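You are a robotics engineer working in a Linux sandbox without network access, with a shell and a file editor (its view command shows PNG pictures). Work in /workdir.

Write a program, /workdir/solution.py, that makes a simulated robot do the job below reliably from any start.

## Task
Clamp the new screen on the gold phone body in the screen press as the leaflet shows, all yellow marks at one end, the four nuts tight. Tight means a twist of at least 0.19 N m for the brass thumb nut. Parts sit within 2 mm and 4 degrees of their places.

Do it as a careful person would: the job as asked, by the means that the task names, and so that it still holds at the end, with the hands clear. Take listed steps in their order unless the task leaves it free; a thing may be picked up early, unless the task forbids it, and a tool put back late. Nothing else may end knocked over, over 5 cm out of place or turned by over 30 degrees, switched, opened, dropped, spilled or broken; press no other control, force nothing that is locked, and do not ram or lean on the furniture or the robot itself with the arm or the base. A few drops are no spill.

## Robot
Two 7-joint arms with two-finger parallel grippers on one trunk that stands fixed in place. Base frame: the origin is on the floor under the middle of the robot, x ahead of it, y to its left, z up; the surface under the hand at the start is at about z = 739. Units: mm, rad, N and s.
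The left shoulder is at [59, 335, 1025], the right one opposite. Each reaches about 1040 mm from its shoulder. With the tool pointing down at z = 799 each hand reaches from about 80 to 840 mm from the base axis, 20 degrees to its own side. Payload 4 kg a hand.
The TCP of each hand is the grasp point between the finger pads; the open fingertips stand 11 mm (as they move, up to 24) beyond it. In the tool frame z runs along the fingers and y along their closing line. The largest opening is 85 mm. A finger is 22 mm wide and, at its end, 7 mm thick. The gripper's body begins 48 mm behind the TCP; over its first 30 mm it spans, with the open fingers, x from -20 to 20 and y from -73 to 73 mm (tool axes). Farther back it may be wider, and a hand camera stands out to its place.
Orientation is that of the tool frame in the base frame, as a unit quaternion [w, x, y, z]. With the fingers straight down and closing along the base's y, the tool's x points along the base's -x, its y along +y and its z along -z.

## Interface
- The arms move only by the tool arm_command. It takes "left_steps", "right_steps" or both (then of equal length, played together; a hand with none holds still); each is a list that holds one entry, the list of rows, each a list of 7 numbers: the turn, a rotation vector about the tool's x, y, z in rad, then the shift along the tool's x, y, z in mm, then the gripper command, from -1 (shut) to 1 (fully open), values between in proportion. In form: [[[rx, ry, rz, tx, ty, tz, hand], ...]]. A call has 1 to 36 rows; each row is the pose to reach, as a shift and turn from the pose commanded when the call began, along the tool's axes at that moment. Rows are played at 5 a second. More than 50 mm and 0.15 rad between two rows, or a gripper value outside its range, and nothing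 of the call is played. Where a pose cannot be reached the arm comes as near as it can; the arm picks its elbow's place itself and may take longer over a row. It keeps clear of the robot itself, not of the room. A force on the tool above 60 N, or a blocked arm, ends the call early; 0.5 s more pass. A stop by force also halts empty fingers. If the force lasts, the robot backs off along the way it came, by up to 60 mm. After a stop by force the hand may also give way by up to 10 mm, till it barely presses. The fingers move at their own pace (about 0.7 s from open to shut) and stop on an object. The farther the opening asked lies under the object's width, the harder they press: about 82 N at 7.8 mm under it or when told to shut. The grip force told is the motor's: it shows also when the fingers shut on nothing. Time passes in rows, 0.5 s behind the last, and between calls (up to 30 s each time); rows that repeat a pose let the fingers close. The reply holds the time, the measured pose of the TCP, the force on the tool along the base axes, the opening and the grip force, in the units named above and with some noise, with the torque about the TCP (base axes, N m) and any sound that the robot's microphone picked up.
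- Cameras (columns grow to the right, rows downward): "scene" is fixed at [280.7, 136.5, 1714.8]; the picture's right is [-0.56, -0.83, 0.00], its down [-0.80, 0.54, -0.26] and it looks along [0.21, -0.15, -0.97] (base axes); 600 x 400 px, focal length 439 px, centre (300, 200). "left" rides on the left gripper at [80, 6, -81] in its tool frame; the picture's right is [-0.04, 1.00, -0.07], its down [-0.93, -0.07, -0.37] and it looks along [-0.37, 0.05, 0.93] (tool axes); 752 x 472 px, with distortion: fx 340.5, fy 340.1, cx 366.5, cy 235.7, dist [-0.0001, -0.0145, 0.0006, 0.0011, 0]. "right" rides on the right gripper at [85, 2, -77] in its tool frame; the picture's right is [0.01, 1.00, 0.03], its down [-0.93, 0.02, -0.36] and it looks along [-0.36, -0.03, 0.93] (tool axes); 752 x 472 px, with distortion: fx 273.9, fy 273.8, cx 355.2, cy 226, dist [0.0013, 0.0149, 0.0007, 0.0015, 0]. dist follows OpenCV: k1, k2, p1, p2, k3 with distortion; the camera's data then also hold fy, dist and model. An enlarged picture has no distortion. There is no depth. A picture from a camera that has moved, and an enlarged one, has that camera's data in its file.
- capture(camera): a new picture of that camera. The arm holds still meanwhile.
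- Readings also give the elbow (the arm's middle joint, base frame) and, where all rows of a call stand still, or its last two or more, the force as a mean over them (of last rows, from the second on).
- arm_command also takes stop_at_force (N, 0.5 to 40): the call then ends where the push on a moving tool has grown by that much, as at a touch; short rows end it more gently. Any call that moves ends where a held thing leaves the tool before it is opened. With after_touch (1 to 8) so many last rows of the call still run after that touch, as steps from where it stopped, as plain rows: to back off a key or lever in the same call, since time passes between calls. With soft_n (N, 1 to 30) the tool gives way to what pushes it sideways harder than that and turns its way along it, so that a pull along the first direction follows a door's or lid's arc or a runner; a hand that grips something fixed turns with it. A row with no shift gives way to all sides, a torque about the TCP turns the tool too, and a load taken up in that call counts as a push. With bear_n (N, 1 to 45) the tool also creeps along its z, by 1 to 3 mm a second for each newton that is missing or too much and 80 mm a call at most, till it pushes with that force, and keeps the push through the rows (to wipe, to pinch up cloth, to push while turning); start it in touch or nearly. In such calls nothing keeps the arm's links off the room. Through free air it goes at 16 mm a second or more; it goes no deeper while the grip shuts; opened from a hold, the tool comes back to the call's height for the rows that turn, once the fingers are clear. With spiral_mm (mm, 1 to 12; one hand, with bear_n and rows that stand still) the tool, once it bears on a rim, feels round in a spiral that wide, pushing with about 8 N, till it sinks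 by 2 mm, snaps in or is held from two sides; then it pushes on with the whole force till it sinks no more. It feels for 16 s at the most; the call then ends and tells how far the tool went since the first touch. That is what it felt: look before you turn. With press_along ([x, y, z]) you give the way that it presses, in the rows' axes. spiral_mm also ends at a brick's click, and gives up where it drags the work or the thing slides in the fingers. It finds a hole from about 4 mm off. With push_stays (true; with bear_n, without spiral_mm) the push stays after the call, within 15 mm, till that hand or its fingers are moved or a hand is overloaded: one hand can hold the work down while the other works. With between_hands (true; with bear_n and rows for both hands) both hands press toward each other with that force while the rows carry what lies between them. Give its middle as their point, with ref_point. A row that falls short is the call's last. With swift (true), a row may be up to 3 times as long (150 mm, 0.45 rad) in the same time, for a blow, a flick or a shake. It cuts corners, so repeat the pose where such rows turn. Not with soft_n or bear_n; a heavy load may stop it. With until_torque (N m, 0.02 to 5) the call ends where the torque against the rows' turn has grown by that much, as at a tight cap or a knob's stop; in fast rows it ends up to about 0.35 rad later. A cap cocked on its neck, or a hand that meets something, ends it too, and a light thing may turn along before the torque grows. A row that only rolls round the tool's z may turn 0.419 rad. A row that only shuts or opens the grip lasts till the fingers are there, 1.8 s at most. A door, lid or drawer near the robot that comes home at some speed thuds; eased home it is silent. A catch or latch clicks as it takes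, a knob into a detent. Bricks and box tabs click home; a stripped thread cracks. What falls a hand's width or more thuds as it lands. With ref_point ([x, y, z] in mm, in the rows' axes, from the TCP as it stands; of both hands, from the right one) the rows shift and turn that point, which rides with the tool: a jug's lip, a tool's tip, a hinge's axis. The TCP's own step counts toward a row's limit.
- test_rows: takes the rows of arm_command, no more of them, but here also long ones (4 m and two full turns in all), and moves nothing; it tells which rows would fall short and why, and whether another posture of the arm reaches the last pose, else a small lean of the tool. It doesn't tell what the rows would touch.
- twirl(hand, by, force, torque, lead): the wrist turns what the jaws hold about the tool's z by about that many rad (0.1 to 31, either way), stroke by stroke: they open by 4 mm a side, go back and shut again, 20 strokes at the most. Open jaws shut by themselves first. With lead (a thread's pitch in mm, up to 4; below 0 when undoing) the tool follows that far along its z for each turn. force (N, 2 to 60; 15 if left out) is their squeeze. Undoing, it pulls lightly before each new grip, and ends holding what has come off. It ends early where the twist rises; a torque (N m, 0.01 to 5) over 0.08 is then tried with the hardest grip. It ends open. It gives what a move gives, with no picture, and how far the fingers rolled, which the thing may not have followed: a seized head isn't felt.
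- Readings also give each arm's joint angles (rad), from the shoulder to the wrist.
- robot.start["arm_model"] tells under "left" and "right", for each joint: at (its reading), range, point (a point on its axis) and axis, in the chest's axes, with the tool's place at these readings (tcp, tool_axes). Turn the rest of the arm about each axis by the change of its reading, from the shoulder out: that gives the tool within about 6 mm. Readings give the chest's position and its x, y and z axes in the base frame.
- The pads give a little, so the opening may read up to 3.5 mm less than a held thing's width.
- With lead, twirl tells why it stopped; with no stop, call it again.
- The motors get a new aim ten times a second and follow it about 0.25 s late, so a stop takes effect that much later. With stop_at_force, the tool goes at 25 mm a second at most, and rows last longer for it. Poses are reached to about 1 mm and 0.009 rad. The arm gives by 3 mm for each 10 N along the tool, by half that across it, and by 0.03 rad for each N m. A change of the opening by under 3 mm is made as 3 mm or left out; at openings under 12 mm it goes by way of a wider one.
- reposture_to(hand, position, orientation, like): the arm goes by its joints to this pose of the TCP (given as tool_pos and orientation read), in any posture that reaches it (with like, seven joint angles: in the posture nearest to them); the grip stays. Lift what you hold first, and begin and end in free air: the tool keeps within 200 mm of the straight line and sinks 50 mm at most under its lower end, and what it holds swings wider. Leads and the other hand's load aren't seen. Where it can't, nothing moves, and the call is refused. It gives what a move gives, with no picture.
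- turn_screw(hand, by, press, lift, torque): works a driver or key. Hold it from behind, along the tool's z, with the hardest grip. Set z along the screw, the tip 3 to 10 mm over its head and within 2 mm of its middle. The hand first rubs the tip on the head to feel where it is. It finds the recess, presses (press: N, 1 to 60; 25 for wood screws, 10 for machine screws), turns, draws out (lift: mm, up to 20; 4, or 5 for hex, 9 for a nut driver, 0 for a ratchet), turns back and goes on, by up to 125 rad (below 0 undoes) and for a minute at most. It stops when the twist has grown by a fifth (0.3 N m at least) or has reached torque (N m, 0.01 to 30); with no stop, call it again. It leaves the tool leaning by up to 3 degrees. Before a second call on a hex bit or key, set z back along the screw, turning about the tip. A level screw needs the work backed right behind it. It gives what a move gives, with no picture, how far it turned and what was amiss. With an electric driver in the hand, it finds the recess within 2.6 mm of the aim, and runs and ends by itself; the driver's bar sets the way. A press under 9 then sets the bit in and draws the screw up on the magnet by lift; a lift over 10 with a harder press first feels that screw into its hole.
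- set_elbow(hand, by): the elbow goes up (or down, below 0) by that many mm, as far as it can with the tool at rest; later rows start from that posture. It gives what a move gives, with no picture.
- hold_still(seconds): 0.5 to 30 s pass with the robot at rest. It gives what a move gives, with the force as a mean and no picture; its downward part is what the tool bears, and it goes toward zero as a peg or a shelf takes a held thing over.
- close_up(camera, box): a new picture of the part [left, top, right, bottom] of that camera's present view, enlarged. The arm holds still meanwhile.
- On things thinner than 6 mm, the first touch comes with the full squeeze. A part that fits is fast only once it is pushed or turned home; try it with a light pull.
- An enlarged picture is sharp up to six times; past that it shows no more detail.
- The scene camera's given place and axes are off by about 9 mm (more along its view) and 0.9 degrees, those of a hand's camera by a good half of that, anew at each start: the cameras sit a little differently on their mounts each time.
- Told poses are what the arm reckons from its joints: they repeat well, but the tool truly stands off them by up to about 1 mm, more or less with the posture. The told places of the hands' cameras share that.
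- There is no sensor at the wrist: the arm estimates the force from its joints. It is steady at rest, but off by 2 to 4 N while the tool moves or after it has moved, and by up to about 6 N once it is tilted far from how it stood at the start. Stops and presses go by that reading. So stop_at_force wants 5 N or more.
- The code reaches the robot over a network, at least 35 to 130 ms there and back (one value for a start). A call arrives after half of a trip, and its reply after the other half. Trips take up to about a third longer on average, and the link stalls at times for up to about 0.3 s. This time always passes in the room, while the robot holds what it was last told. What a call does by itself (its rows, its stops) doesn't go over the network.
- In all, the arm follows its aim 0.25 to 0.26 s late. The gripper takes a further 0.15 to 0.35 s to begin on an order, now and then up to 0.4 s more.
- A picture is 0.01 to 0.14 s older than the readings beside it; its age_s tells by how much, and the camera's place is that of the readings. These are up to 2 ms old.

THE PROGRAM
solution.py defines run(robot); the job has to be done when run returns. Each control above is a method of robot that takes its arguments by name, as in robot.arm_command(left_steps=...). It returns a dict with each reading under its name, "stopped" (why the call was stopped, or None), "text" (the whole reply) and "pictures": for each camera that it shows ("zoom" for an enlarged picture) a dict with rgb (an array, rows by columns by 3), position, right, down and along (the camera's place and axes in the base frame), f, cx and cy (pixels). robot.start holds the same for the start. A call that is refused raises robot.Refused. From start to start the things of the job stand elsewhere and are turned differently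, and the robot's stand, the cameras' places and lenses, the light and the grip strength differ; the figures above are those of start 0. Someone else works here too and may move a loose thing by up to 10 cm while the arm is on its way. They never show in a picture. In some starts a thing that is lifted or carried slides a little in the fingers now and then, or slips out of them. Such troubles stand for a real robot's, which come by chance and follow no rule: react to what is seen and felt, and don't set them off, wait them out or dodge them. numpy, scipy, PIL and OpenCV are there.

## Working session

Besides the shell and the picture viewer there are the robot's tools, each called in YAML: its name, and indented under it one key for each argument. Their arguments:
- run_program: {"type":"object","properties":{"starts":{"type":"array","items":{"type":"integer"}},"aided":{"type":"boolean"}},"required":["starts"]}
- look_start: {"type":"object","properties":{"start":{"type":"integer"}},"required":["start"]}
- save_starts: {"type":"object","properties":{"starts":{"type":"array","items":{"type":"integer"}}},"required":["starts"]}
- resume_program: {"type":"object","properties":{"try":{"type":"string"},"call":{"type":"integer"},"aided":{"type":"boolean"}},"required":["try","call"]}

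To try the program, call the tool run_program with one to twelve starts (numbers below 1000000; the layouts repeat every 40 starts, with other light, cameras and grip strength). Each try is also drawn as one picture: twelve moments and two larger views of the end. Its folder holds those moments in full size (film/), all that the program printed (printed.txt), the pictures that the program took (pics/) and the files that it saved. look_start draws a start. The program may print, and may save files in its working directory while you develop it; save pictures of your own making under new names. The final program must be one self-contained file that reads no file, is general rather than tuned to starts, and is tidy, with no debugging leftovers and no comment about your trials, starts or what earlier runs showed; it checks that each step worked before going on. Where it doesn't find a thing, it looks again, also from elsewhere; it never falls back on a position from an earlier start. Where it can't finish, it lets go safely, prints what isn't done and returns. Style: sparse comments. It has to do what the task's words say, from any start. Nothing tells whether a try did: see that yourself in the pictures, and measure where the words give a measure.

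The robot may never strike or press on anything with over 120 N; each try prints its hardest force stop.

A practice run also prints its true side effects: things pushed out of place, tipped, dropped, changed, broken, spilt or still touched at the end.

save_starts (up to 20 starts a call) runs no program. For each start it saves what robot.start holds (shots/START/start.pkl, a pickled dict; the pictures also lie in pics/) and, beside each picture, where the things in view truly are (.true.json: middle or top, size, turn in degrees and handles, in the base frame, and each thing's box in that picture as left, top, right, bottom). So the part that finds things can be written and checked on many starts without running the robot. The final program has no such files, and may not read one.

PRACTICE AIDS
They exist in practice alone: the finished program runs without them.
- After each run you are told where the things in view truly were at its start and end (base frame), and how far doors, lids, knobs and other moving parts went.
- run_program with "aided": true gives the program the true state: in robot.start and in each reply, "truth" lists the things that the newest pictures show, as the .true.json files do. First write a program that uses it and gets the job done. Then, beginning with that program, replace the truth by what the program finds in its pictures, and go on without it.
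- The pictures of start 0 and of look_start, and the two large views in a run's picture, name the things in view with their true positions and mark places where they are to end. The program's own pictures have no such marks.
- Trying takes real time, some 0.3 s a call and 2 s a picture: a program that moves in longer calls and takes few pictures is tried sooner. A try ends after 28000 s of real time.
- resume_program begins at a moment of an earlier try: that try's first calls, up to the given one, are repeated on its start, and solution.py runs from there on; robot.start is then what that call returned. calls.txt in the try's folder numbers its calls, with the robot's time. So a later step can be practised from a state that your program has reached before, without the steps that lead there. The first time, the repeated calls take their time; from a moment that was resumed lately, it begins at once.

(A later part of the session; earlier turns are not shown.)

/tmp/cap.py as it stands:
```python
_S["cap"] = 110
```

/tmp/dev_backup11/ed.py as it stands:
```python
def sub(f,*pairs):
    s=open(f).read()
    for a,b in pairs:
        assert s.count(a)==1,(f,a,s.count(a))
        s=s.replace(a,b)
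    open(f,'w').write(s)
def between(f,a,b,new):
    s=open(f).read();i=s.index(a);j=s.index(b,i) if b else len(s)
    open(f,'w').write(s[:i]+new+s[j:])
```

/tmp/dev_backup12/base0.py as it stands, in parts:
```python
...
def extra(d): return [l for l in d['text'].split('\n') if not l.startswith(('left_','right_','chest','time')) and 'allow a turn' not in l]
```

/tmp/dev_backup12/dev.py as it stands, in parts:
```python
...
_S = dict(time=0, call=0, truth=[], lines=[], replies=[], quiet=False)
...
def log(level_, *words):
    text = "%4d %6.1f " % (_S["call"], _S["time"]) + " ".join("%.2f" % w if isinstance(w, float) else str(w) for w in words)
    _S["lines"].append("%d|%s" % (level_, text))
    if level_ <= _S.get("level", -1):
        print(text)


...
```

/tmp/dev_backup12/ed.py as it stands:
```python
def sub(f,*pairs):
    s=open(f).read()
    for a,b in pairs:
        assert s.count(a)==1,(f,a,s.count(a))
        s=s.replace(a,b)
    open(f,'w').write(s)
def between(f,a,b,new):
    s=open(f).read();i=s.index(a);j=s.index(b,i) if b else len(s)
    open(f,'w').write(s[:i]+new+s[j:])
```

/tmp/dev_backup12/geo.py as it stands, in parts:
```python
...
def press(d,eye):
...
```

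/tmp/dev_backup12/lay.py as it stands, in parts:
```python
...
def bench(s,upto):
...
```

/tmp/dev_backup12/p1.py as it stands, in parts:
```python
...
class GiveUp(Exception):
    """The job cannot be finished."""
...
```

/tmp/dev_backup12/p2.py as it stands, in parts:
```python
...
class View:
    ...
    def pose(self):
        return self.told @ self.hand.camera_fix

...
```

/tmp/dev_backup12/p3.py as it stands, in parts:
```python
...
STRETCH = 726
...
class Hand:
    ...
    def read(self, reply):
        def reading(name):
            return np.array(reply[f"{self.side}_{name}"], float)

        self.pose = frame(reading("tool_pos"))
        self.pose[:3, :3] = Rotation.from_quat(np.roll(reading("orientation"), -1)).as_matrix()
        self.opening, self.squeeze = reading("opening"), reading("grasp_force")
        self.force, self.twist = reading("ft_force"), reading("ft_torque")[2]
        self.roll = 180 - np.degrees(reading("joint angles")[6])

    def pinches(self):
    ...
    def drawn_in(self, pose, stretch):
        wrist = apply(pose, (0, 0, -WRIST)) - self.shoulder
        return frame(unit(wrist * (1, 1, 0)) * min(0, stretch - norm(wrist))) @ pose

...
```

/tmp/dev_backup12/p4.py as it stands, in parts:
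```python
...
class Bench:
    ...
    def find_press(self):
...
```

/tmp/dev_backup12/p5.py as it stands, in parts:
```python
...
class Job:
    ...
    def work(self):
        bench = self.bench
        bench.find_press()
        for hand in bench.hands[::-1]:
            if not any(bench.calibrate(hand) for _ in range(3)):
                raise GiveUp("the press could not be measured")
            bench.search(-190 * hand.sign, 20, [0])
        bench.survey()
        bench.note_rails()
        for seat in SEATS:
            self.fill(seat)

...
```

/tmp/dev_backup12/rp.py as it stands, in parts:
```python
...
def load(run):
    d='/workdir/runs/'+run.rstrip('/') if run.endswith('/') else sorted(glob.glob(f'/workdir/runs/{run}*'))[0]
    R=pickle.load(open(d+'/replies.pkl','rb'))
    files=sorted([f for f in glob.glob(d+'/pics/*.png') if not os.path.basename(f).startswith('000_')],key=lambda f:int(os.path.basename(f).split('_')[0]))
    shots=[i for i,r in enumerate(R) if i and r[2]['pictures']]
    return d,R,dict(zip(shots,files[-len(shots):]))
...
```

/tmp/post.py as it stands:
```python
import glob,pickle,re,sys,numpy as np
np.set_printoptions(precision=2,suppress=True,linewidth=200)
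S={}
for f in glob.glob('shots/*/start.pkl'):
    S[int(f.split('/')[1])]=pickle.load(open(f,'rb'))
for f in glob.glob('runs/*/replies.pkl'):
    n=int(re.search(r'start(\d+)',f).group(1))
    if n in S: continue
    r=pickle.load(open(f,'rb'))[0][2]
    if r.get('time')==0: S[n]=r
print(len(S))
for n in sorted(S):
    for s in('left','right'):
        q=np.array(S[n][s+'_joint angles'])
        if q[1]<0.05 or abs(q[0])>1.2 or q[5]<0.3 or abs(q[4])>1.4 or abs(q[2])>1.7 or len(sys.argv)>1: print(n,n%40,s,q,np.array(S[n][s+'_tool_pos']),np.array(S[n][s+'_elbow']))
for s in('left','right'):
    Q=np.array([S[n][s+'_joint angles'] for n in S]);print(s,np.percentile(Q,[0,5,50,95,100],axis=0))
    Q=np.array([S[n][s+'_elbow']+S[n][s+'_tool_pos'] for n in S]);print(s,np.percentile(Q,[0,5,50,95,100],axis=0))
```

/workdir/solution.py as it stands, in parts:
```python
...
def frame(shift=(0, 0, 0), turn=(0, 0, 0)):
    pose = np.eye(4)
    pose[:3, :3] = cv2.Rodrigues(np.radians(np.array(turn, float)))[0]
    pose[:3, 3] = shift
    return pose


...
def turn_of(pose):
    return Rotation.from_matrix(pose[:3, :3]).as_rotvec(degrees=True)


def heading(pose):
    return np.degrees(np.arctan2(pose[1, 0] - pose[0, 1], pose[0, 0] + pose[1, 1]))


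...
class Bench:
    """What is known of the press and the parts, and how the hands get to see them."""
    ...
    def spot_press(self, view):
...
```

save_starts:
  starts: [615,616,617,618,619,620,621,622,623,624,625,626,627,628,629,630,631,632,633,634]

```text
shots/615: start.pkl, pics/000_scene.true.json, pics/000_right.true.json, pics/000_left.true.json
shots/616: start.pkl, pics/000_scene.true.json, pics/000_right.true.json, pics/000_left.true.json
shots/617: start.pkl, pics/000_scene.true.json, pics/000_right.true.json, pics/000_left.true.json
shots/618: start.pkl, pics/000_scene.true.json, pics/000_right.true.json, pics/000_left.true.json
shots/619: start.pkl, pics/000_scene.true.json, pics/000_right.true.json, pics/000_left.true.json
shots/620: start.pkl, pics/000_scene.true.json, pics/000_right.true.json, pics/000_left.true.json
shots/621: start.pkl, pics/000_scene.true.json, pics/000_right.true.json, pics/000_left.true.json
shots/622: start.pkl, pics/000_scene.true.json, pics/000_right.true.json, pics/000_left.true.json
shots/623: start.pkl, pics/000_scene.true.json, pics/000_right.true.json, pics/000_left.true.json
shots/624: start.pkl, pics/000_scene.true.json, pics/000_right.true.json, pics/000_left.true.json
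shots/625: start.pkl, pics/000_scene.true.json, pics/000_right.true.json, pics/000_left.true.json
shots/626: start.pkl, pics/000_scene.true.json, pics/000_right.true.json, pics/000_left.true.json
shots/627: start.pkl, pics/000_scene.true.json, pics/000_right.true.json, pics/000_left.true.json
shots/628: start.pkl, pics/000_scene.true.json, pics/000_right.true.json, pics/000_left.true.json
shots/629: start.pkl, pics/000_scene.true.json, pics/000_right.true.json, pics/000_left.true.json
shots/630: start.pkl, pics/000_scene.true.json, pics/000_right.true.json, pics/000_left.true.json
shots/631: start.pkl, pics/000_scene.true.json, pics/000_right.true.json, pics/000_left.true.json
shots/632: start.pkl, pics/000_scene.true.json, pics/000_right.true.json, pics/000_left.true.json
shots/633: start.pkl, pics/000_scene.true.json, pics/000_right.true.json, pics/000_left.true.json
shots/634: start.pkl, pics/000_scene.true.json, pics/000_right.true.json, pics/000_left.true.json
```

save_starts:
  starts: [635,636,637,638,639,640,641,642,643,644,645,646,647,648,649,650,651,652,653,654]

```text
shots/635: start.pkl, pics/000_scene.true.json, pics/000_right.true.json, pics/000_left.true.json
shots/636: start.pkl, pics/000_scene.true.json, pics/000_right.true.json, pics/000_left.true.json
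shots/637: start.pkl, pics/000_scene.true.json, pics/000_right.true.json, pics/000_left.true.json
shots/638: start.pkl, pics/000_scene.true.json, pics/000_right.true.json, pics/000_left.true.json
shots/639: start.pkl, pics/000_scene.true.json, pics/000_right.true.json, pics/000_left.true.json
shots/640: start.pkl, pics/000_scene.true.json, pics/000_right.true.json, pics/000_left.true.json
shots/641: start.pkl, pics/000_scene.true.json, pics/000_right.true.json, pics/000_left.true.json
shots/642: start.pkl, pics/000_scene.true.json, pics/000_right.true.json, pics/000_left.true.json
shots/643: start.pkl, pics/000_scene.true.json, pics/000_right.true.json, pics/000_left.true.json
shots/644: start.pkl, pics/000_scene.true.json, pics/000_right.true.json, pics/000_left.true.json
shots/645: start.pkl, pics/000_scene.true.json, pics/000_right.true.json, pics/000_left.true.json
shots/646: start.pkl, pics/000_scene.true.json, pics/000_right.true.json, pics/000_left.true.json
shots/647: start.pkl, pics/000_scene.true.json, pics/000_right.true.json, pics/000_left.true.json
shots/648: start.pkl, pics/000_scene.true.json, pics/000_right.true.json, pics/000_left.true.json
shots/649: start.pkl, pics/000_scene.true.json, pics/000_right.true.json, pics/000_left.true.json
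shots/650: start.pkl, pics/000_scene.true.json, pics/000_right.true.json, pics/000_left.true.json
shots/651: start.pkl, pics/000_scene.true.json, pics/000_right.true.json, pics/000_left.true.json
shots/652: start.pkl, pics/000_scene.true.json, pics/000_right.true.json, pics/000_left.true.json
shots/653: start.pkl, pics/000_scene.true.json, pics/000_right.true.json, pics/000_left.true.json
shots/654: start.pkl, pics/000_scene.true.json, pics/000_right.true.json, pics/000_left.true.json
```

save_starts:
  starts: [655,656,657,658,659,660,661,662,663,664,665,666,667,668,669,670,671,672,673,674]

```text
shots/655: start.pkl, pics/000_scene.true.json, pics/000_right.true.json, pics/000_left.true.json
shots/656: start.pkl, pics/000_scene.true.json, pics/000_right.true.json, pics/000_left.true.json
shots/657: start.pkl, pics/000_scene.true.json, pics/000_right.true.json, pics/000_left.true.json
shots/658: start.pkl, pics/000_scene.true.json, pics/000_right.true.json, pics/000_left.true.json
shots/659: start.pkl, pics/000_scene.true.json, pics/000_right.true.json, pics/000_left.true.json
shots/660: start.pkl, pics/000_scene.true.json, pics/000_right.true.json, pics/000_left.true.json
shots/661: start.pkl, pics/000_scene.true.json, pics/000_right.true.json, pics/000_left.true.json
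shots/662: start.pkl, pics/000_scene.true.json, pics/000_right.true.json, pics/000_left.true.json
shots/663: start.pkl, pics/000_scene.true.json, pics/000_right.true.json, pics/000_left.true.json
shots/664: start.pkl, pics/000_scene.true.json, pics/000_right.true.json, pics/000_left.true.json
shots/665: start.pkl, pics/000_scene.true.json, pics/000_right.true.json, pics/000_left.true.json
shots/666: start.pkl, pics/000_scene.true.json, pics/000_right.true.json, pics/000_left.true.json
shots/667: start.pkl, pics/000_scene.true.json, pics/000_right.true.json, pics/000_left.true.json
shots/668: start.pkl, pics/000_scene.true.json, pics/000_right.true.json, pics/000_left.true.json
shots/669: start.pkl, pics/000_scene.true.json, pics/000_right.true.json, pics/000_left.true.json
shots/670: start.pkl, pics/000_scene.true.json, pics/000_right.true.json, pics/000_left.true.json
shots/671: start.pkl, pics/000_scene.true.json, pics/000_right.true.json, pics/000_left.true.json
shots/672: start.pkl, pics/000_scene.true.json, pics/000_right.true.json, pics/000_left.true.json
shots/673: start.pkl, pics/000_scene.true.json, pics/000_right.true.json, pics/000_left.true.json
shots/674: start.pkl, pics/000_scene.true.json, pics/000_right.true.json, pics/000_left.true.json
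```

save_starts:
  starts: [675,676,677,678,679,680,681,682,683,684,685,686,687,688,689,690,691,692,693,694]

```text
shots/675: start.pkl, pics/000_scene.true.json, pics/000_right.true.json, pics/000_left.true.json
shots/676: start.pkl, pics/000_scene.true.json, pics/000_right.true.json, pics/000_left.true.json
shots/677: start.pkl, pics/000_scene.true.json, pics/000_right.true.json, pics/000_left.true.json
shots/678: start.pkl, pics/000_scene.true.json, pics/000_right.true.json, pics/000_left.true.json
shots/679: start.pkl, pics/000_scene.true.json, pics/000_right.true.json, pics/000_left.true.json
shots/680: start.pkl, pics/000_scene.true.json, pics/000_right.true.json, pics/000_left.true.json
shots/681: start.pkl, pics/000_scene.true.json, pics/000_right.true.json, pics/000_left.true.json
shots/682: start.pkl, pics/000_scene.true.json, pics/000_right.true.json, pics/000_left.true.json
shots/683: start.pkl, pics/000_scene.true.json, pics/000_right.true.json, pics/000_left.true.json
shots/684: start.pkl, pics/000_scene.true.json, pics/000_right.true.json, pics/000_left.true.json
shots/685: start.pkl, pics/000_scene.true.json, pics/000_right.true.json, pics/000_left.true.json
shots/686: start.pkl, pics/000_scene.true.json, pics/000_right.true.json, pics/000_left.true.json
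shots/687: start.pkl, pics/000_scene.true.json, pics/000_right.true.json, pics/000_left.true.json
shots/688: start.pkl, pics/000_scene.true.json, pics/000_right.true.json, pics/000_left.true.json
shots/689: start.pkl, pics/000_scene.true.json, pics/000_right.true.json, pics/000_left.true.json
shots/690: start.pkl, pics/000_scene.true.json, pics/000_right.true.json, pics/000_left.true.json
shots/691: start.pkl, pics/000_scene.true.json, pics/000_right.true.json, pics/000_left.true.json
shots/692: start.pkl, pics/000_scene.true.json, pics/000_right.true.json, pics/000_left.true.json
shots/693: start.pkl, pics/000_scene.true.json, pics/000_right.true.json, pics/000_left.true.json
shots/694: start.pkl, pics/000_scene.true.json, pics/000_right.true.json, pics/000_left.true.json
```

save_starts:
  starts: [695,696,697,698,699,700,701,702,703,704,705,706,707,708,709,710,711,712,713,714]

```text
shots/695: start.pkl, pics/000_scene.true.json, pics/000_right.true.json, pics/000_left.true.json
shots/696: start.pkl, pics/000_scene.true.json, pics/000_right.true.json, pics/000_left.true.json
shots/697: start.pkl, pics/000_scene.true.json, pics/000_right.true.json, pics/000_left.true.json
shots/698: start.pkl, pics/000_scene.true.json, pics/000_right.true.json, pics/000_left.true.json
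shots/699: start.pkl, pics/000_scene.true.json, pics/000_right.true.json, pics/000_left.true.json
shots/700: start.pkl, pics/000_scene.true.json, pics/000_right.true.json, pics/000_left.true.json
shots/701: start.pkl, pics/000_scene.true.json, pics/000_right.true.json, pics/000_left.true.json
shots/702: start.pkl, pics/000_scene.true.json, pics/000_right.true.json, pics/000_left.true.json
shots/703: start.pkl, pics/000_scene.true.json, pics/000_right.true.json, pics/000_left.true.json
shots/704: start.pkl, pics/000_scene.true.json, pics/000_right.true.json, pics/000_left.true.json
shots/705: start.pkl, pics/000_scene.true.json, pics/000_right.true.json, pics/000_left.true.json
shots/706: start.pkl, pics/000_scene.true.json, pics/000_right.true.json, pics/000_left.true.json
shots/707: start.pkl, pics/000_scene.true.json, pics/000_right.true.json, pics/000_left.true.json
shots/708: start.pkl, pics/000_scene.true.json, pics/000_right.true.json, pics/000_left.true.json
shots/709: start.pkl, pics/000_scene.true.json, pics/000_right.true.json, pics/000_left.true.json
shots/710: start.pkl, pics/000_scene.true.json, pics/000_right.true.json, pics/000_left.true.json
shots/711: start.pkl, pics/000_scene.true.json, pics/000_right.true.json, pics/000_left.true.json
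shots/712: start.pkl, pics/000_scene.true.json, pics/000_right.true.json, pics/000_left.true.json
shots/713: start.pkl, pics/000_scene.true.json, pics/000_right.true.json, pics/000_left.true.json
shots/714: start.pkl, pics/000_scene.true.json, pics/000_right.true.json, pics/000_left.true.json
```

save_starts:
  starts: [715,716,717,718,719,720,721,722,723,724,725,726,727,728,729,730,731,732,733,734]

```text
shots/715: start.pkl, pics/000_scene.true.json, pics/000_right.true.json, pics/000_left.true.json
shots/716: start.pkl, pics/000_scene.true.json, pics/000_right.true.json, pics/000_left.true.json
shots/717: start.pkl, pics/000_scene.true.json, pics/000_right.true.json, pics/000_left.true.json
shots/718: start.pkl, pics/000_scene.true.json, pics/000_right.true.json, pics/000_left.true.json
shots/719: start.pkl, pics/000_scene.true.json, pics/000_right.true.json, pics/000_left.true.json
shots/720: start.pkl, pics/000_scene.true.json, pics/000_right.true.json, pics/000_left.true.json
shots/721: start.pkl, pics/000_scene.true.json, pics/000_right.true.json, pics/000_left.true.json
shots/722: start.pkl, pics/000_scene.true.json, pics/000_right.true.json, pics/000_left.true.json
shots/723: start.pkl, pics/000_scene.true.json, pics/000_right.true.json, pics/000_left.true.json
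shots/724: start.pkl, pics/000_scene.true.json, pics/000_right.true.json, pics/000_left.true.json
shots/725: start.pkl, pics/000_scene.true.json, pics/000_right.true.json, pics/000_left.true.json
shots/726: start.pkl, pics/000_scene.true.json, pics/000_right.true.json, pics/000_left.true.json
shots/727: start.pkl, pics/000_scene.true.json, pics/000_right.true.json, pics/000_left.true.json
shots/728: start.pkl, pics/000_scene.true.json, pics/000_right.true.json, pics/000_left.true.json
shots/729: start.pkl, pics/000_scene.true.json, pics/000_right.true.json, pics/000_left.true.json
shots/730: start.pkl, pics/000_scene.true.json, pics/000_right.true.json, pics/000_left.true.json
shots/731: start.pkl, pics/000_scene.true.json, pics/000_right.true.json, pics/000_left.true.json
shots/732: start.pkl, pics/000_scene.true.json, pics/000_right.true.json, pics/000_left.true.json
shots/733: start.pkl, pics/000_scene.true.json, pics/000_right.true.json, pics/000_left.true.json
shots/734: start.pkl, pics/000_scene.true.json, pics/000_right.true.json, pics/000_left.true.json
```

save_starts:
  starts: [735,736,737,738,739,740,741,742,743,744,745,746,747,748,749,750,751,752,753,754]

```text
shots/735: start.pkl, pics/000_scene.true.json, pics/000_right.true.json, pics/000_left.true.json
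shots/736: start.pkl, pics/000_scene.true.json, pics/000_right.true.json, pics/000_left.true.json
shots/737: start.pkl, pics/000_scene.true.json, pics/000_right.true.json, pics/000_left.true.json
shots/738: start.pkl, pics/000_scene.true.json, pics/000_right.true.json, pics/000_left.true.json
shots/739: start.pkl, pics/000_scene.true.json, pics/000_right.true.json, pics/000_left.true.json
shots/740: start.pkl, pics/000_scene.true.json, pics/000_right.true.json, pics/000_left.true.json
shots/741: start.pkl, pics/000_scene.true.json, pics/000_right.true.json, pics/000_left.true.json
shots/742: start.pkl, pics/000_scene.true.json, pics/000_right.true.json, pics/000_left.true.json
shots/743: start.pkl, pics/000_scene.true.json, pics/000_right.true.json, pics/000_left.true.json
shots/744: start.pkl, pics/000_scene.true.json, pics/000_right.true.json, pics/000_left.true.json
shots/745: start.pkl, pics/000_scene.true.json, pics/000_right.true.json, pics/000_left.true.json
shots/746: start.pkl, pics/000_scene.true.json, pics/000_right.true.json, pics/000_left.true.json
shots/747: start.pkl, pics/000_scene.true.json, pics/000_right.true.json, pics/000_left.true.json
shots/748: start.pkl, pics/000_scene.true.json, pics/000_right.true.json, pics/000_left.true.json
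shots/749: start.pkl, pics/000_scene.true.json, pics/000_right.true.json, pics/000_left.true.json
shots/750: start.pkl, pics/000_scene.true.json, pics/000_right.true.json, pics/000_left.true.json
shots/751: start.pkl, pics/000_scene.true.json, pics/000_right.true.json, pics/000_left.true.json
shots/752: start.pkl, pics/000_scene.true.json, pics/000_right.true.json, pics/000_left.true.json
shots/753: start.pkl, pics/000_scene.true.json, pics/000_right.true.json, pics/000_left.true.json
shots/754: start.pkl, pics/000_scene.true.json, pics/000_right.true.json, pics/000_left.true.json
```

save_starts:
  starts: [755,756,757,758,759,760,761,762,763,764,765,766,767,768,769,770,771,772,773,774]

```text
shots/755: start.pkl, pics/000_scene.true.json, pics/000_right.true.json, pics/000_left.true.json
shots/756: start.pkl, pics/000_scene.true.json, pics/000_right.true.json, pics/000_left.true.json
shots/757: start.pkl, pics/000_scene.true.json, pics/000_right.true.json, pics/000_left.true.json
shots/758: start.pkl, pics/000_scene.true.json, pics/000_right.true.json, pics/000_left.true.json
shots/759: start.pkl, pics/000_scene.true.json, pics/000_right.true.json, pics/000_left.true.json
shots/760: start.pkl, pics/000_scene.true.json, pics/000_right.true.json, pics/000_left.true.json
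shots/761: start.pkl, pics/000_scene.true.json, pics/000_right.true.json, pics/000_left.true.json
shots/762: start.pkl, pics/000_scene.true.json, pics/000_right.true.json, pics/000_left.true.json
shots/763: start.pkl, pics/000_scene.true.json, pics/000_right.true.json, pics/000_left.true.json
shots/764: start.pkl, pics/000_scene.true.json, pics/000_right.true.json, pics/000_left.true.json
shots/765: start.pkl, pics/000_scene.true.json, pics/000_right.true.json, pics/000_left.true.json
shots/766: start.pkl, pics/000_scene.true.json, pics/000_right.true.json, pics/000_left.true.json
shots/767: start.pkl, pics/000_scene.true.json, pics/000_right.true.json, pics/000_left.true.json
shots/768: start.pkl, pics/000_scene.true.json, pics/000_right.true.json, pics/000_left.true.json
shots/769: start.pkl, pics/000_scene.true.json, pics/000_right.true.json, pics/000_left.true.json
shots/770: start.pkl, pics/000_scene.true.json, pics/000_right.true.json, pics/000_left.true.json
shots/771: start.pkl, pics/000_scene.true.json, pics/000_right.true.json, pics/000_left.true.json
shots/772: start.pkl, pics/000_scene.true.json, pics/000_right.true.json, pics/000_left.true.json
shots/773: start.pkl, pics/000_scene.true.json, pics/000_right.true.json, pics/000_left.true.json
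shots/774: start.pkl, pics/000_scene.true.json, pics/000_right.true.json, pics/000_left.true.json
```

```bash
cd /workdir && python /tmp/post.py
```

```text
227
673 33 right [ 1.95 -0.55  1.38  1.6   0.54  1.64  2.59] [ 411.8 -354.8 1104. ] [ 147.9 -525.  1386.9]
698 18 left [ 2.39 -0.78  1.35  1.47  0.78  1.8   2.24] [ 465.9  280.2 1093.4] [ 279.8  522.9 1327.9]
753 33 right [ 2.05 -0.59  1.39  1.56  0.58  1.68  2.51] [ 425.1 -339.  1104.8] [ 176.1 -528.  1378.1]
450012 12 left [ 2.42 -0.82  1.38  1.51  0.81  1.75  2.2 ] [ 472.5  268.5 1069.2] [ 295.1  521.2 1317. ]
left [[-0.81 -0.82 -1.41  0.82 -0.25  1.23 -2.83]
 [-0.46  0.23 -1.05  1.23  0.11  1.26  2.36]
 [-0.05  0.43 -0.66  1.42  0.28  1.4   2.5 ]
 [ 0.4   0.61 -0.24  1.57  0.51  1.53  2.69]
 [ 2.42  0.67  1.38  1.8   0.81  1.8   2.88]]
left [[ 101.1   220.9  1317.    342.4    19.4   976.2 ]
 [ 158.43  270.9  1370.1   417.84   69.49  994.6 ]
 [ 220.    345.9  1409.6   478.6   164.8  1047.3 ]
 [ 293.66  436.64 1433.87  531.36  272.39 1093.16]
 [ 317.    522.9  1442.9   550.1   533.5  1103.8 ]]
right [[-0.98 -0.59 -1.61  1.22 -0.65  1.23 -2.71]
 [-0.85  0.29 -1.49  1.34 -0.49  1.31 -2.56]
 [-0.38  0.53 -1.02  1.48  0.44  1.44  2.48]
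 [ 0.64  0.69  1.17  1.6   0.66  1.56  2.62]
 [ 2.05  0.83  1.45  1.71  0.81  1.68  2.67]]
right [[  82.8  -533.9  1315.    296.5  -585.    979.5 ]
 [ 163.29 -520.8  1353.1   416.96 -390.39  989.32]
 [ 239.1  -405.8  1387.1   483.7  -243.6  1042.9 ]
 [ 285.59 -213.37 1428.97  532.57 -137.85 1094.97]
 [ 307.1  -170.   1443.    558.9   -86.8  1104.8 ]]
```

```bash
cd /workdir && python - <<'EOF'
import glob,pickle,re,numpy as np
np.set_printoptions(precision=2,suppress=True,linewidth=200)
A={'left':[], 'right':[]}
for f in sorted(glob.glob('runs/*/replies.pkl')):
    if int(f.split('/')[1][:3])<17 or '450012' in f: continue
    R=pickle.load(open(f,'rb'))
    for s in A:
        Q=np.array([r[s+'_joint angles']+r[s+'_elbow'] for n,k,r in R if s+'_joint angles' in r])
        A[s].append((f,Q.min(0),Q.max(0)))
    for i,(n,k,r) in enumerate(R):
        for l in r.get('text','').split('\n'):
            if 'leant' in l or 'blocked' in l or 'out of reach' in l: print(f[5:22],i,l[:170])
for s in A:
    lo=np.array([a[1] for a in A[s]]);hi=np.array([a[2] for a in A[s]])
    print(s,len(lo));print(np.percentile(lo,[0,10,50],axis=0));print(np.percentile(hi,[50,90,100],axis=0))
EOF
grep -l "out of reach\|blocked" runs/0[2-4]*/printed.txt
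```

```text
024_start12/repli 508 the right forearm leant on something, up to 5 N
024_start12/repli 508 stopped in row 10 (right hand): the arm was blocked; the commanded pose is now the measured one
024_start12/repli 509 the right forearm leant on something, up to 5 N
024_start12/repli 510 the right forearm leant on something, up to 5 N
024_start12/repli 510 stopped in row 4 (right hand): the arm was blocked (arm near the robot's body); the commanded pose is now the measured one
037_start12345/re 145 right hand out of reach, approached as far as the arm can: row 14 (row 14: joint 4 at its end (1 is at the shoulder); short by 11.0 mm and 0.07 rad)
left 74
[[  -1.35    0.02   -1.41    0.03   -1.13    0.05   -2.93   -8.    -76.1  1101.  ]
 [  -0.91    0.03   -1.25    0.3    -1.07    0.42   -2.51   75.93  -24.54 1113.34]
 [  -0.48    0.06   -1.14    0.42   -0.98    0.69   -2.36   81.95    6.5  1153.45]]
[[   1.09    1.27    1.18    2.01    1.02    1.76    2.49  449.45  361.35 1445.1 ]
 [   1.4     1.37    1.56    2.03    1.1     1.85    2.65  466.67  427.9  1445.2 ]
 [   1.75    1.4     1.73    2.19    1.57    1.95    2.88  474.    510.   1445.4 ]]
right 74
[[  -1.46    0.03   -1.61    0.04   -1.09    0.18   -2.92   37.9  -594.8  1091.  ]
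 [  -1.23    0.04   -1.51    0.35   -1.07    0.43   -2.64   76.38 -520.1  1119.37]
 [  -0.52    0.06   -1.22    0.45   -1.02    0.72   -2.48   82.9  -416.05 1160.  ]]
[[   0.99    1.25    1.18    2.      1.06    1.79    2.48  452.5   -23.5  1445.  ]
 [   1.23    1.35    1.28    2.04    1.12    1.85    2.58  464.76   16.17 1445.27]
 [   1.65    1.42    1.55    2.22    1.78    1.89    2.67  472.1    60.1  1445.4 ]]
runs/037_start12345/printed.txt
runs/046_start450012/printed.txt
runs/047_start450012/printed.txt
```

```bash
cd /workdir && python - <<'EOF'
import sys; sys.path.insert(0,'dev')
from rp import load
import numpy as np
np.set_printoptions(precision=2,suppress=True,linewidth=200)
d,R,F=load('024_start12/')
for i,(n,k,r) in enumerate(R):
    if 500<i<513 and 'right_tool_pos' in r:
        print(i,n,list(k)[:1],r['right_tool_pos'],r['right_joint angles'],r['right_elbow'],'L',r['left_tool_pos'],r['left_elbow'])
EOF
grep -E "^[01]\| ?(49[0-9]|50[0-9]|51[0-2]) " runs/024_start12/log.txt | cut -c1-200
```

```text
502 arm_command ['right_steps'] [531.2, 121.3, 781.2] [0.705, 1.072, 0.15, 0.984, -0.424, 1.131, -1.391] [344.9, -94.2, 1225.8] L [360.0, 395.7, 984.0] [92.0, 332.0, 1444.1]
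503 arm_command ['right_steps'] [530.6, 121.0, 781.8] [0.707, 1.065, 0.15, 0.997, -0.424, 1.122, -1.388] [344.1, -95.1, 1228.0] L [359.9, 395.7, 984.0] [92.0, 332.0, 1444.1]
504 arm_command ['right_steps'] [530.5, 121.2, 794.8] [0.707, 1.045, 0.152, 0.993, -0.421, 1.141, -1.395] [340.9, -96.9, 1235.0] L [360.0, 395.7, 983.9] [92.0, 332.0, 1444.1]
505 arm_command ['right_steps'] [530.8, 121.2, 841.2] [0.709, 0.997, 0.161, 0.944, -0.407, 1.239, -1.428] [332.0, -103.8, 1253.0] L [360.0, 395.7, 983.9] [92.0, 332.0, 1444.1]
506 arm_command ['right_steps'] [379.5, 168.5, 837.4] [1.602, 0.827, 0.442, 1.693, 0.728, 0.536, -1.847] [56.3, -18.0, 1308.0] L [360.0, 395.7, 983.9] [92.0, 332.0, 1444.1]
507 arm_command ['right_steps'] [379.4, 168.9, 777.4] [1.625, 0.958, 0.478, 1.702, 0.766, 0.428, -1.969] [48.0, 16.0, 1263.9] L [360.0, 395.7, 983.9] [92.0, 332.0, 1444.1]
508 arm_command ['right_steps'] [380.0, 168.2, 765.3] [1.651, 0.993, 0.515, 1.714, 0.777, 0.382, -2.011] [37.9, 24.0, 1251.9] L [360.0, 395.7, 983.9] [92.0, 332.0, 1444.1]
509 arm_command ['right_steps'] [379.6, 168.7, 765.2] [1.651, 0.993, 0.515, 1.712, 0.775, 0.384, -2.009] [37.9, 24.0, 1251.9] L [360.0, 395.7, 983.9] [92.0, 332.0, 1444.1]
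510 arm_command ['right_steps'] [367.9, 167.8, 778.6] [1.632, 0.946, 0.443, 1.726, 0.864, 0.447, -2.077] [44.9, 12.1, 1268.9] L [360.0, 395.8, 983.9] [92.0, 332.0, 1444.1]
511 arm_command ['right_steps'] [368.0, 167.9, 838.1] [1.6, 0.813, 0.393, 1.717, 0.822, 0.557, -1.95] [57.0, -23.0, 1312.0] L [360.0, 395.7, 983.9] [92.0, 332.0, 1444.1]
512 arm_command ['right_steps'] [360.5, -324.8, 978.0] [0.695, 0.075, 0.71, 2.035, -0.028, 1.063, -1.976] [92.2, -311.9, 1443.9] L [360.0, 395.7, 983.9] [92.0, 332.0, 1444.1]
0| 492 1103.0 DROP nut (-126.5 6.8 91.2 y-7.5 s20.6)
0| 492 1103.0 RETRY nut dropped on purpose
1| 498 1113.6 inspect nut (-126.5 6.8 91.2 y-7.5 s20.6) 3 0.88 (-96.8 -15.9 0.2 y120.1 s89.4) T[ 1.3  0.1 -0.7] yaw -145.0/36 tilt 90
1| 498 1113.6 plan nut ways_to_seat inf
1| 498 1113.6 plan nut ways_aside inf
1| 498 1113.6 plan nut ways_to_tip 20.6 right w 24/33 [-0.   27.11 -0.75] tilt -14 lean -0 roll 265 | tilt 41 lean 0 roll 313 | (-160.4 -142.3 -3.4 y180.0 s34.3)
1| 501 1131.5 locate nut (-97.6 -18.0 -0.1 y119.8 s89.6) 0.92 c1.00 [-1.42 -0.32 -1.8 ] [ 0.2  -0.31 -0.  ] T[-0.8  0.7 -1. ] yaw -145.0/35 tilt 90
1| 503 1136.2 gripped nut 23.8 22.3 [-0.8 -2.8  3.4] [-0.79 -0.22  0.65]
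1| 508 1149.8 down nut [ 0.77  0.12 -0.06] [ 1.  -1.  -2.2]
```

```bash
cd /workdir && python - <<'EOF'
import sys; sys.path.insert(0,'dev')
from ed import sub
sub('dev/p3.py',('''        self.roll = 180 - np.degrees(reading("joint angles")[6])
''','''        self.joints = reading("joint angles")
        self.roll = 180 - np.degrees(self.joints[6])

    def unwind(self):
        """With its shoulder turned over, the arm's first joint would reach its end short of the press."""
        for stretch in (STRETCH, 520, 480, 450):
            if self.joints[1] < 0:
                goal = self.drawn_in(self.pose, stretch)
                orientation = np.roll(Rotation.from_matrix(goal[:3, :3]).as_quat(), 1).tolist()
                like = [0, 0.4, 0, 1.6, 0, 1.3, float(self.joints[6])]
                try:
                    self.read(self.robot.reposture_to(hand=self.side, position=goal[:3, 3].tolist(),
                                                      orientation=orientation, like=like))
                    self.aim = self.pose
                    log(-1, "unwound", self.side, stretch, self.joints, self.pose[:3, 3], goal[:3, 3], extra(_S["replies"][-1][2]))  # DEV
                except self.robot.Refused as refusal:
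                    print(f"While unwinding the {self.side} arm: {refusal}")
        if self.joints[1] < 0:
            raise GiveUp(f"the {self.side} arm cannot take its working posture")
'''))
sub('dev/p5.py',('''        bench.find_press()
        for hand''','''        for hand in bench.hands:
            hand.unwind()
        bench.find_press()
        for hand'''))
EOF
echo '_S["cap"] = 75' > /tmp/cap.py; python build.py /tmp/cap.py
```

```text
1812 lines
```

run_program:
  starts: [450012,673,698,753]
  aided: true

```text
start 450012: the program ran to its end; ended at 76 s after 43 calls; force stops 0; side effects: pr end is still touched; picture: runs/057_start450012/film.png
truly, at the start (base frame, mm): green mould end middle [666.0, 104.0, 755.0], turned -156.0 degrees; blue clamp bar middle [548.0, 294.0, 755.0], turned -74.0 degrees; green mould end middle [656.0, -24.0, 755.0], turned -1.0 degrees; blue clamp bar middle [585.0, -237.0, 755.0], turned 91.0 degrees; gold phone body middle [516.0, 197.0, 755.0], turned 93.0 degrees; new white screen middle [608.0, 203.0, 753.0], turned 103.0 degrees; orange foam pad middle [551.0, -148.0, 753.0], turned -85.0 degrees; black pressure plate middle [638.0, -140.0, 755.0], turned 70.0 degrees; brass thumb nut middle [497.0, 333.0, 750.0], turned 11.0 degrees; brass thumb nut middle [566.0, 351.0, 750.0], turned 173.0 degrees; brass thumb nut middle [555.0, -296.0, 750.0], turned 148.0 degrees; brass thumb nut middle [654.0, -276.0, 750.0], turned -45.0 degrees; screen press middle [559.0, 26.0, 770.0], turned -85.0 degrees; grey job board middle [588.0, 29.0, 745.0], turned -85.0 degrees; blue contact plate middle [582.0, -416.0, 754.0], turned -96.0 degrees; green radio board middle [658.0, -424.0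, 754.0], turned -96.0 degrees
truly, at the end (base frame, mm): green mould end middle [666.0, 104.0, 755.0], turned -156.0 degrees; blue clamp bar middle [548.0, 294.0, 755.0], turned -74.0 degrees; green mould end middle [656.0, -24.0, 755.0], turned -1.0 degrees; blue clamp bar middle [585.0, -237.0, 755.0], turned 91.0 degrees; gold phone body middle [516.0, 197.0, 755.0], turned 93.0 degrees; new white screen middle [608.0, 203.0, 753.0], turned 103.0 degrees; orange foam pad middle [551.0, -148.0, 753.0], turned -85.0 degrees; black pressure plate middle [638.0, -140.0, 755.0], turned 70.0 degrees; brass thumb nut middle [497.0, 333.0, 750.0], turned 11.0 degrees; brass thumb nut middle [566.0, 351.0, 750.0], turned 173.0 degrees; brass thumb nut middle [555.0, -296.0, 750.0], turned 148.0 degrees; brass thumb nut middle [654.0, -276.0, 750.0], turned -45.0 degrees; grey job board middle [588.0, 29.0, 745.0], turned -85.0 degrees; screen press middle [559.0, 26.0, 770.0], turned -85.0 degrees; leaflet middle [856.0, 148.0, 871.0], turned -99.0 degrees; blue contact plate middle [582.0, -416.0, 754.0], turned -96.0 degrees
   1    7.3 unwound left 726 [-0.15  0.29 -0.41  1.47  0.12  1.41  2.89] [ 472.4  268.8 1069.1] [ 472.5  268.5 1069.2] 
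  44   76.0 line 1398, in fill
    self.fit(leg, view, seat.entry * self.bench.scale, planner.failures)
    ~~~~~~~~^^^^^^^^^^^^^^^^^^^^^^^^^^^^^^^^^^^^^^^^^^^^^^^^^^^^^^^^^^^^
  File "solution.py", line 1418, in fit
    self.pick(leg, failures)
    ~~~~~~~~~^^^^^^^^^^^^^^^
  File "solution.py", line 1482, in pick
    if not hand.rises(15, 13):
           ~~~~~~~~~~^^^^^^^^
  File "solution.py", line 745, in rises
    self.feel([raised(self.aim, by)], by / 4.5, force)
    ~~~~~~~~~^^^^^^^^^^^^^^^^^^^^^^^^^^^^^^^^^^^^^^^^^
  File "solution.py", line 740, in feel
    return self.follow(poses[1:], stop_at_force=force)
           ~~~~~~~~~~~^^^^^^^^^^^^^^^^^^^^^^^^^^^^^^^^
  File "solution.py", line 713, in follow
    reply = self.robot.arm_command(**{f"{self.side}_steps": [np.array(rows[1:]).tolist()]}, **options)
  File "solution.py", line 1793, in call
    raise RuntimeError("cap")
RuntimeError: cap

  44   76.0 end: real 64 cpu 6 retries 0

start 673: the program ran to its end; ended at 76 s after 39 calls; force stops 0; side effects: none; picture: runs/057_start673/film.png
truly, at the start (base frame, mm): green mould end middle [726.0, -103.0, 768.0], turned 3.0 degrees; blue clamp bar middle [652.0, 120.0, 767.0], turned 86.0 degrees; green mould end middle [707.0, -206.0, 768.0], turned -6.0 degrees; blue clamp bar middle [600.0, -414.0, 767.0], turned -96.0 degrees; gold phone body middle [606.0, 29.0, 766.0], turned 84.0 degrees; new white screen middle [689.0, 22.0, 764.0], turned 87.0 degrees; orange foam pad middle [572.0, -315.0, 761.0], turned -96.0 degrees; black pressure plate middle [669.0, -327.0, 767.0], turned -101.0 degrees; brass thumb nut middle [613.0, 183.0, 762.0], turned -60.0 degrees; brass thumb nut middle [704.0, 161.0, 762.0], turned 113.0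 degrees; brass thumb nut middle [551.0, -473.0, 762.0], turned 48.0 degrees; brass thumb nut middle [636.0, -474.0, 762.0], turned -31.0 degrees; blue contact plate middle [532.0, -570.0, 765.0], turned -95.0 degrees; screen press middle [612.0, -145.0, 785.0], turned -96.0 degrees
truly, at the end (base frame, mm): green mould end middle [726.0, -103.0, 768.0], turned 3.0 degrees; blue clamp bar middle [652.0, 120.0, 767.0], turned 86.0 degrees; green mould end middle [707.0, -206.0, 768.0], turned -6.0 degrees; blue clamp bar middle [600.0, -414.0, 767.0], turned -96.0 degrees; gold phone body middle [606.0, 29.0, 766.0], turned 84.0 degrees; new white screen middle [689.0, 22.0, 764.0], turned 87.0 degrees; orange foam pad middle [572.0, -315.0, 761.0], turned -96.0 degrees; black pressure plate middle [669.0, -327.0, 767.0], turned -101.0 degrees; brass thumb nut middle [613.0, 183.0, 762.0], turned -60.0 degrees; brass thumb nut middle [704.0, 161.0, 762.0], turned 113.0 degrees; brass thumb nut middle [551.0, -473.0, 762.0], turned 48.0 degrees; brass thumb nut middle [636.0, -474.0, 762.0], turned -31.0 degrees; grey job board middle [640.0, -148.0, 756.0], turned -96.0 degrees; screen press middle [612.0, -145.0, 785.0], turned -96.0 degrees; leaflet middle [893.0, -86.0, 882.0], turned -101.0 degrees; green radio board middle [612.0, -577.0, 765.0], turned -95.0 degrees
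   1    7.9 unwound right 726 [-0.85  0.17 -0.93  1.55  0.14  1.48  3.06] [ 411.9 -354.7 1104.2] [ 411.8 -354.8 1104. ] 
  40   75.9 ner.failures)
    ~~~~~~~~^^^^^^^^^^^^^^^^^^^^^^^^^^^^^^^^^^^^^^^^^^^^^^^^^^^^^^^^^^^^
  File "solution.py", line 1418, in fit
    self.pick(leg, failures)
    ~~~~~~~~~^^^^^^^^^^^^^^^
  File "solution.py", line 1480, in pick
    hand.hold = self.bunch_up(leg) if part.kind == "foam" else self.pinch(leg)
                                                               ~~~~~~~~~~^^^^^
  File "solution.py", line 1490, in pinch
    hand.set_grip(grasp.width - (5.5 if part.kind == "nut" else 4.5))
    ~~~~~~~~~~~~~^^^^^^^^^^^^^^^^^^^^^^^^^^^^^^^^^^^^^^^^^^^^^^^^^^^^
  File "solution.py", line 754, in set_grip
    self.follow([self.aim])
    ~~~~~~~~~~~^^^^^^^^^^^^
  File "solution.py", line 713, in follow
    reply = self.robot.arm_command(**{f"{self.side}_steps": [np.array(rows[1:]).tolist()]}, **options)
  File "solution.py", line 1793, in call
    raise RuntimeError("cap")
RuntimeError: cap

  40   75.9 end: real 60 cpu 5 retries 0

start 698: the program ran to its end; ended at 76 s after 39 calls; force stops 0; side effects: pr end is still touched; picture: runs/057_start698/film.png
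truly, at the start (base frame, mm): green mould end middle [744.0, 162.0, 761.0], turned 176.0 degrees; blue clamp bar middle [646.0, 367.0, 761.0], turned 99.0 degrees; green mould end middle [752.0, 50.0, 761.0], turned -174.0 degrees; blue clamp bar middle [685.0, -175.0, 761.0], turned 101.0 degrees; gold phone body middle [621.0, 265.0, 760.0], turned 98.0 degrees; new white screen middle [693.0, 269.0, 758.0], turned 99.0 degrees; orange foam pad middle [626.0, -85.0, 758.0], turned -87.0 degrees; black pressure plate middle [725.0, -71.0, 761.0], turned -80.0 degrees; brass thumb nut middle [603.0, 422.0, 756.0], turned 168.0 degrees; brass thumb nut middle [663.0, 421.0, 756.0], turned -133.0 degrees; brass thumb nut middle [633.0, -223.0, 756.0], turned 68.0 degrees; brass thumb nut middle [699.0, -211.0, 756.0], turned 106.0 degrees; screen press middle [641.0, 90.0, 777.0], turned -87.0 degrees; grey job board middle [671.0, 92.0, 750.0], turned -87.0 degrees; blue contact plate middle [602.0, -433.0, 759.0], turned -72.0 degrees; green radio board middle [675.0, -410.0, 759.0], turned -72.0 degrees
truly, at the end (base frame, mm): green mould end middle [744.0, 162.0, 761.0], turned 176.0 degrees; blue clamp bar middle [646.0, 367.0, 761.0], turned 99.0 degrees; green mould end middle [752.0, 50.0, 761.0], turned -174.0 degrees; blue clamp bar middle [685.0, -175.0, 761.0], turned 101.0 degrees; gold phone body middle [621.0, 265.0, 760.0], turned 98.0 degrees; new white screen middle [693.0, 269.0, 758.0], turned 99.0 degrees; orange foam pad middle [626.0, -85.0, 758.0], turned -87.0 degrees; black pressure plate middle [725.0, -71.0, 761.0], turned -80.0 degrees; brass thumb nut middle [603.0, 422.0, 756.0], turned 168.0 degrees; brass thumb nut middle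 [663.0, 421.0, 756.0], turned -133.0 degrees; brass thumb nut middle [633.0, -223.0, 756.0], turned 68.0 degrees; brass thumb nut middle [699.0, -211.0, 756.0], turned 106.0 degrees; grey job board middle [671.0, 92.0, 750.0], turned -87.0 degrees; screen press middle [641.0, 90.0, 777.0], turned -87.0 degrees; leaflet middle [913.0, 185.0, 876.0], turned -79.0 degrees; blue contact plate middle [602.0, -433.0, 759.0], turned -72.0 degrees
   1    7.2 unwound left 726 [-0.13  0.25 -0.34  1.44  0.09  1.47  2.94] [ 465.4  280.5 1093.1] [ 465.9  280.2 1093.4] 
  40   76.2 line 1398, in fill
    self.fit(leg, view, seat.entry * self.bench.scale, planner.failures)
    ~~~~~~~~^^^^^^^^^^^^^^^^^^^^^^^^^^^^^^^^^^^^^^^^^^^^^^^^^^^^^^^^^^^^
  File "solution.py", line 1418, in fit
    self.pick(leg, failures)
    ~~~~~~~~~^^^^^^^^^^^^^^^
  File "solution.py", line 1482, in pick
    if not hand.rises(15, 13):
           ~~~~~~~~~~^^^^^^^^
  File "solution.py", line 745, in rises
    self.feel([raised(self.aim, by)], by / 4.5, force)
    ~~~~~~~~~^^^^^^^^^^^^^^^^^^^^^^^^^^^^^^^^^^^^^^^^^
  File "solution.py", line 740, in feel
    return self.follow(poses[1:], stop_at_force=force)
           ~~~~~~~~~~~^^^^^^^^^^^^^^^^^^^^^^^^^^^^^^^^
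  File "solution.py", line 713, in follow
    reply = self.robot.arm_command(**{f"{self.side}_steps": [np.array(rows[1:]).tolist()]}, **options)
  File "solution.py", line 1793, in call
    raise RuntimeError("cap")
RuntimeError: cap

  40   76.2 end: real 61 cpu 5 retries 0

start 753: the program ran to its end; ended at 76 s after 40 calls; force stops 0; side effects: none; picture: runs/057_start753/film.png
truly, at the start (base frame, mm): green mould end middle [726.0, -103.0, 768.0], turned 3.0 degrees; blue clamp bar middle [652.0, 120.0, 767.0], turned 86.0 degrees; green mould end middle [707.0, -206.0, 768.0], turned -6.0 degrees; blue clamp bar middle [600.0, -414.0, 767.0], turned -96.0 degrees; gold phone body middle [606.0, 29.0, 766.0], turned 84.0 degrees; new white screen middle [689.0, 22.0, 764.0], turned 87.0 degrees; orange foam pad middle [572.0, -315.0, 761.0], turned -96.0 degrees; black pressure plate middle [669.0, -327.0, 767.0], turned -101.0 degrees; brass thumb nut middle [613.0, 183.0, 762.0], turned -60.0 degrees; brass thumb nut middle [704.0, 161.0, 762.0], turned 113.0 degrees; brass thumb nut middle [551.0, -473.0, 762.0], turned 48.0 degrees; brass thumb nut middle [636.0, -474.0, 762.0], turned -31.0 degrees; screen press middle [612.0, -145.0, 785.0], turned -96.0 degrees; grey job board middle [640.0, -148.0, 756.0], turned -96.0 degrees; blue contact plate middle [532.0, -570.0, 765.0], turned -95.0 degrees; leaflet middle [893.0, -86.0, 882.0], turned -101.0 degrees
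truly, at the end (base frame, mm): green mould end middle [726.0, -103.0, 768.0], turned 3.0 degrees; blue clamp bar middle [652.0, 120.0, 767.0], turned 86.0 degrees; green mould end middle [707.0, -206.0, 768.0], turned -6.0 degrees; blue clamp bar middle [600.0, -414.0, 767.0], turned -96.0 degrees; gold phone body middle [606.0, 29.0, 766.0], turned 84.0 degrees; new white screen middle [689.0, 22.0, 764.0], turned 87.0 degrees; orange foam pad middle [572.0, -315.0, 761.0], turned -96.0 degrees; black pressure plate middle [669.0, -327.0, 767.0], turned -101.0 degrees; brass thumb nut middle [613.0, 183.0, 762.0], turned -60.0 degrees; brass thumb nut middle [704.0, 161.0, 762.0], turned 113.0 degrees; brass thumb nut middle [551.0, -473.0, 762.0], turned 48.0 degrees; brass thumb nut middle [636.0, -474.0, 762.0], turned -31.0 degrees; grey job board middle [640.0, -148.0, 756.0], turned -96.0 degrees; screen press middle [612.0, -145.0, 785.0], turned -96.0 degrees; leaflet middle [893.0, -86.0, 882.0], turned -101.0 degrees; green radio board middle [612.0, -577.0, 765.0], turned -95.0 degrees
   1    7.4 unwound right 726 [-0.52  0.16 -0.59  1.52  0.09  1.48  3.07] [ 425.  -338.7 1104.7] [ 425.1 -339.  1104.8] 
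  41   76.1 Traceback (most recent call last):
  File "solution.py", line 1806, in run
    _run(_Recorder(robot))
    ~~~~^^^^^^^^^^^^^^^^^^
  File "solution.py", line 1737, in run
    job.work()
    ~~~~~~~~^^
  File "solution.py", line 1387, in work
    self.fill(seat)
    ~~~~~~~~~^^^^^^
  File "solution.py", line 1396, in fill
    view = self.approach(leg, planner.failures)
  File "solution.py", line 1466, in approach
    view = self.locate(leg.hand, leg.part, 0.4, NEAR)
  File "solution.py", line 1435, in locate
    view = hand.look(np.r_[points, bench.landmarks()] if bench.on_press(part) else points)
  File "solution.py", line 779, in look
    picture = self.robot.close_up(camera=self.side, box=window)["pictures"]["zoom"]
              ~~~~~~~~~~~~~~~~~~~^^^^^^^^^^^^^^^^^^^^^^^^^^^^^^
  File "solution.py", line 1793, in call
    raise RuntimeError("cap")
RuntimeError: cap

  41   76.1 end: real 62 cpu 6 retries 0
```

```bash
cd /workdir && python - <<'EOF'
import sys; sys.path.insert(0,'dev')
from ed import sub
sub('dev/p3.py',('''                goal = self.drawn_in(self.pose, stretch)
''','''                goal = self.drawn_in(self.pose, stretch) @ frame(turn=(0, 0, (180 - self.roll) / 4))
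'''))
EOF
python build.py; cat > /tmp/all.py <<'EOF'
import glob,pickle,json,sys,numpy as np,cv2
from multiprocessing import Pool
sys.path.insert(0,'/workdir')
import solution as S
class R:
    class Refused(Exception): pass
    def __getattr__(s,n): raise KeyError(n)
def f(p):
    n=int(p.split('/')[1]);r=R();r.start=pickle.load(open(p,'rb'))
    b=S.Bench(r);sup=[b.spot_press(h.first_view).support for h in b.hands]
    T=None
    for c in('left','right','scene'):
        t=json.load(open(f'shots/{n}/pics/000_{c}.true.json'))
        t=t if isinstance(t,list) else t.get('things',t)
        for x in t:
            if x['name']=='screen press':T=x
    try: b.find_press();err=np.r_[b.press[:2,3]-T['centre'][:2],(S.heading(b.press)-T['yaw']+180)%360-180,b.scale]
    except KeyError: err=np.full(4,np.nan)
    o=dict(n=n,sup=sup,err=err)
    for h in b.hands:
        rgb=r.start['pictures'][h.side]['rgb'].astype(np.float32);g=cv2.GaussianBlur(rgb.mean(2),(0,0),.7);g2=cv2.GaussianBlur(g,(0,0),2)
        m=lambda a:np.hypot(cv2.Sobel(a,-1,1,0),cv2.Sobel(a,-1,0,1))
        o[h.side]=dict(white=np.array(h.white),grain=h.first_view.grain,sharp=np.percentile(m(g),99.5)/np.percentile(m(g2),99.5),bright=np.percentile(rgb.mean(2),60),sat=(rgb.max(2)>250).mean(),f=h.first_view.focal,mount=np.r_[h.mount[:3,3],S.turn_of(h.mount)],pos=h.pose[:3,3],opening=h.opening)
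    return o
if __name__=='__main__':
    with Pool(4) as P:O=P.map(f,sorted(glob.glob('shots/*/start.pkl')))
    pickle.dump(O,open('/tmp/all.pkl','wb'))
EOF
nproc; time OMP_NUM_THREADS=1 python /tmp/all.py
```

```text
1811 lines
2multiprocessing.pool.RemoteTraceback: 
"""
Traceback (most recent call last):
  File "/tmp/all.py", line 17, in f
    try: b.find_press();err=np.r_[b.press[:2,3]-T['centre'][:2],(S.heading(b.press)-T['yaw']+180)%360-180,b.scale]
                                                ~^^^^^^^^^^
TypeError: 'NoneType' object is not subscriptable
"""

The above exception was the direct cause of the following exception:

Traceback (most recent call last):
  File "/tmp/all.py", line 26, in <module>
    with Pool(4) as P:O=P.map(f,sorted(glob.glob('shots/*/start.pkl')))
                        ~~~~~^^^^^^^^^^^^^^^^^^^^^^^^^^^^^^^^^^^^^^^^^^
TypeError: 'NoneType' object is not subscriptable

real	3m55.446s
user	7m23.489s
sys	0m7.046s
```

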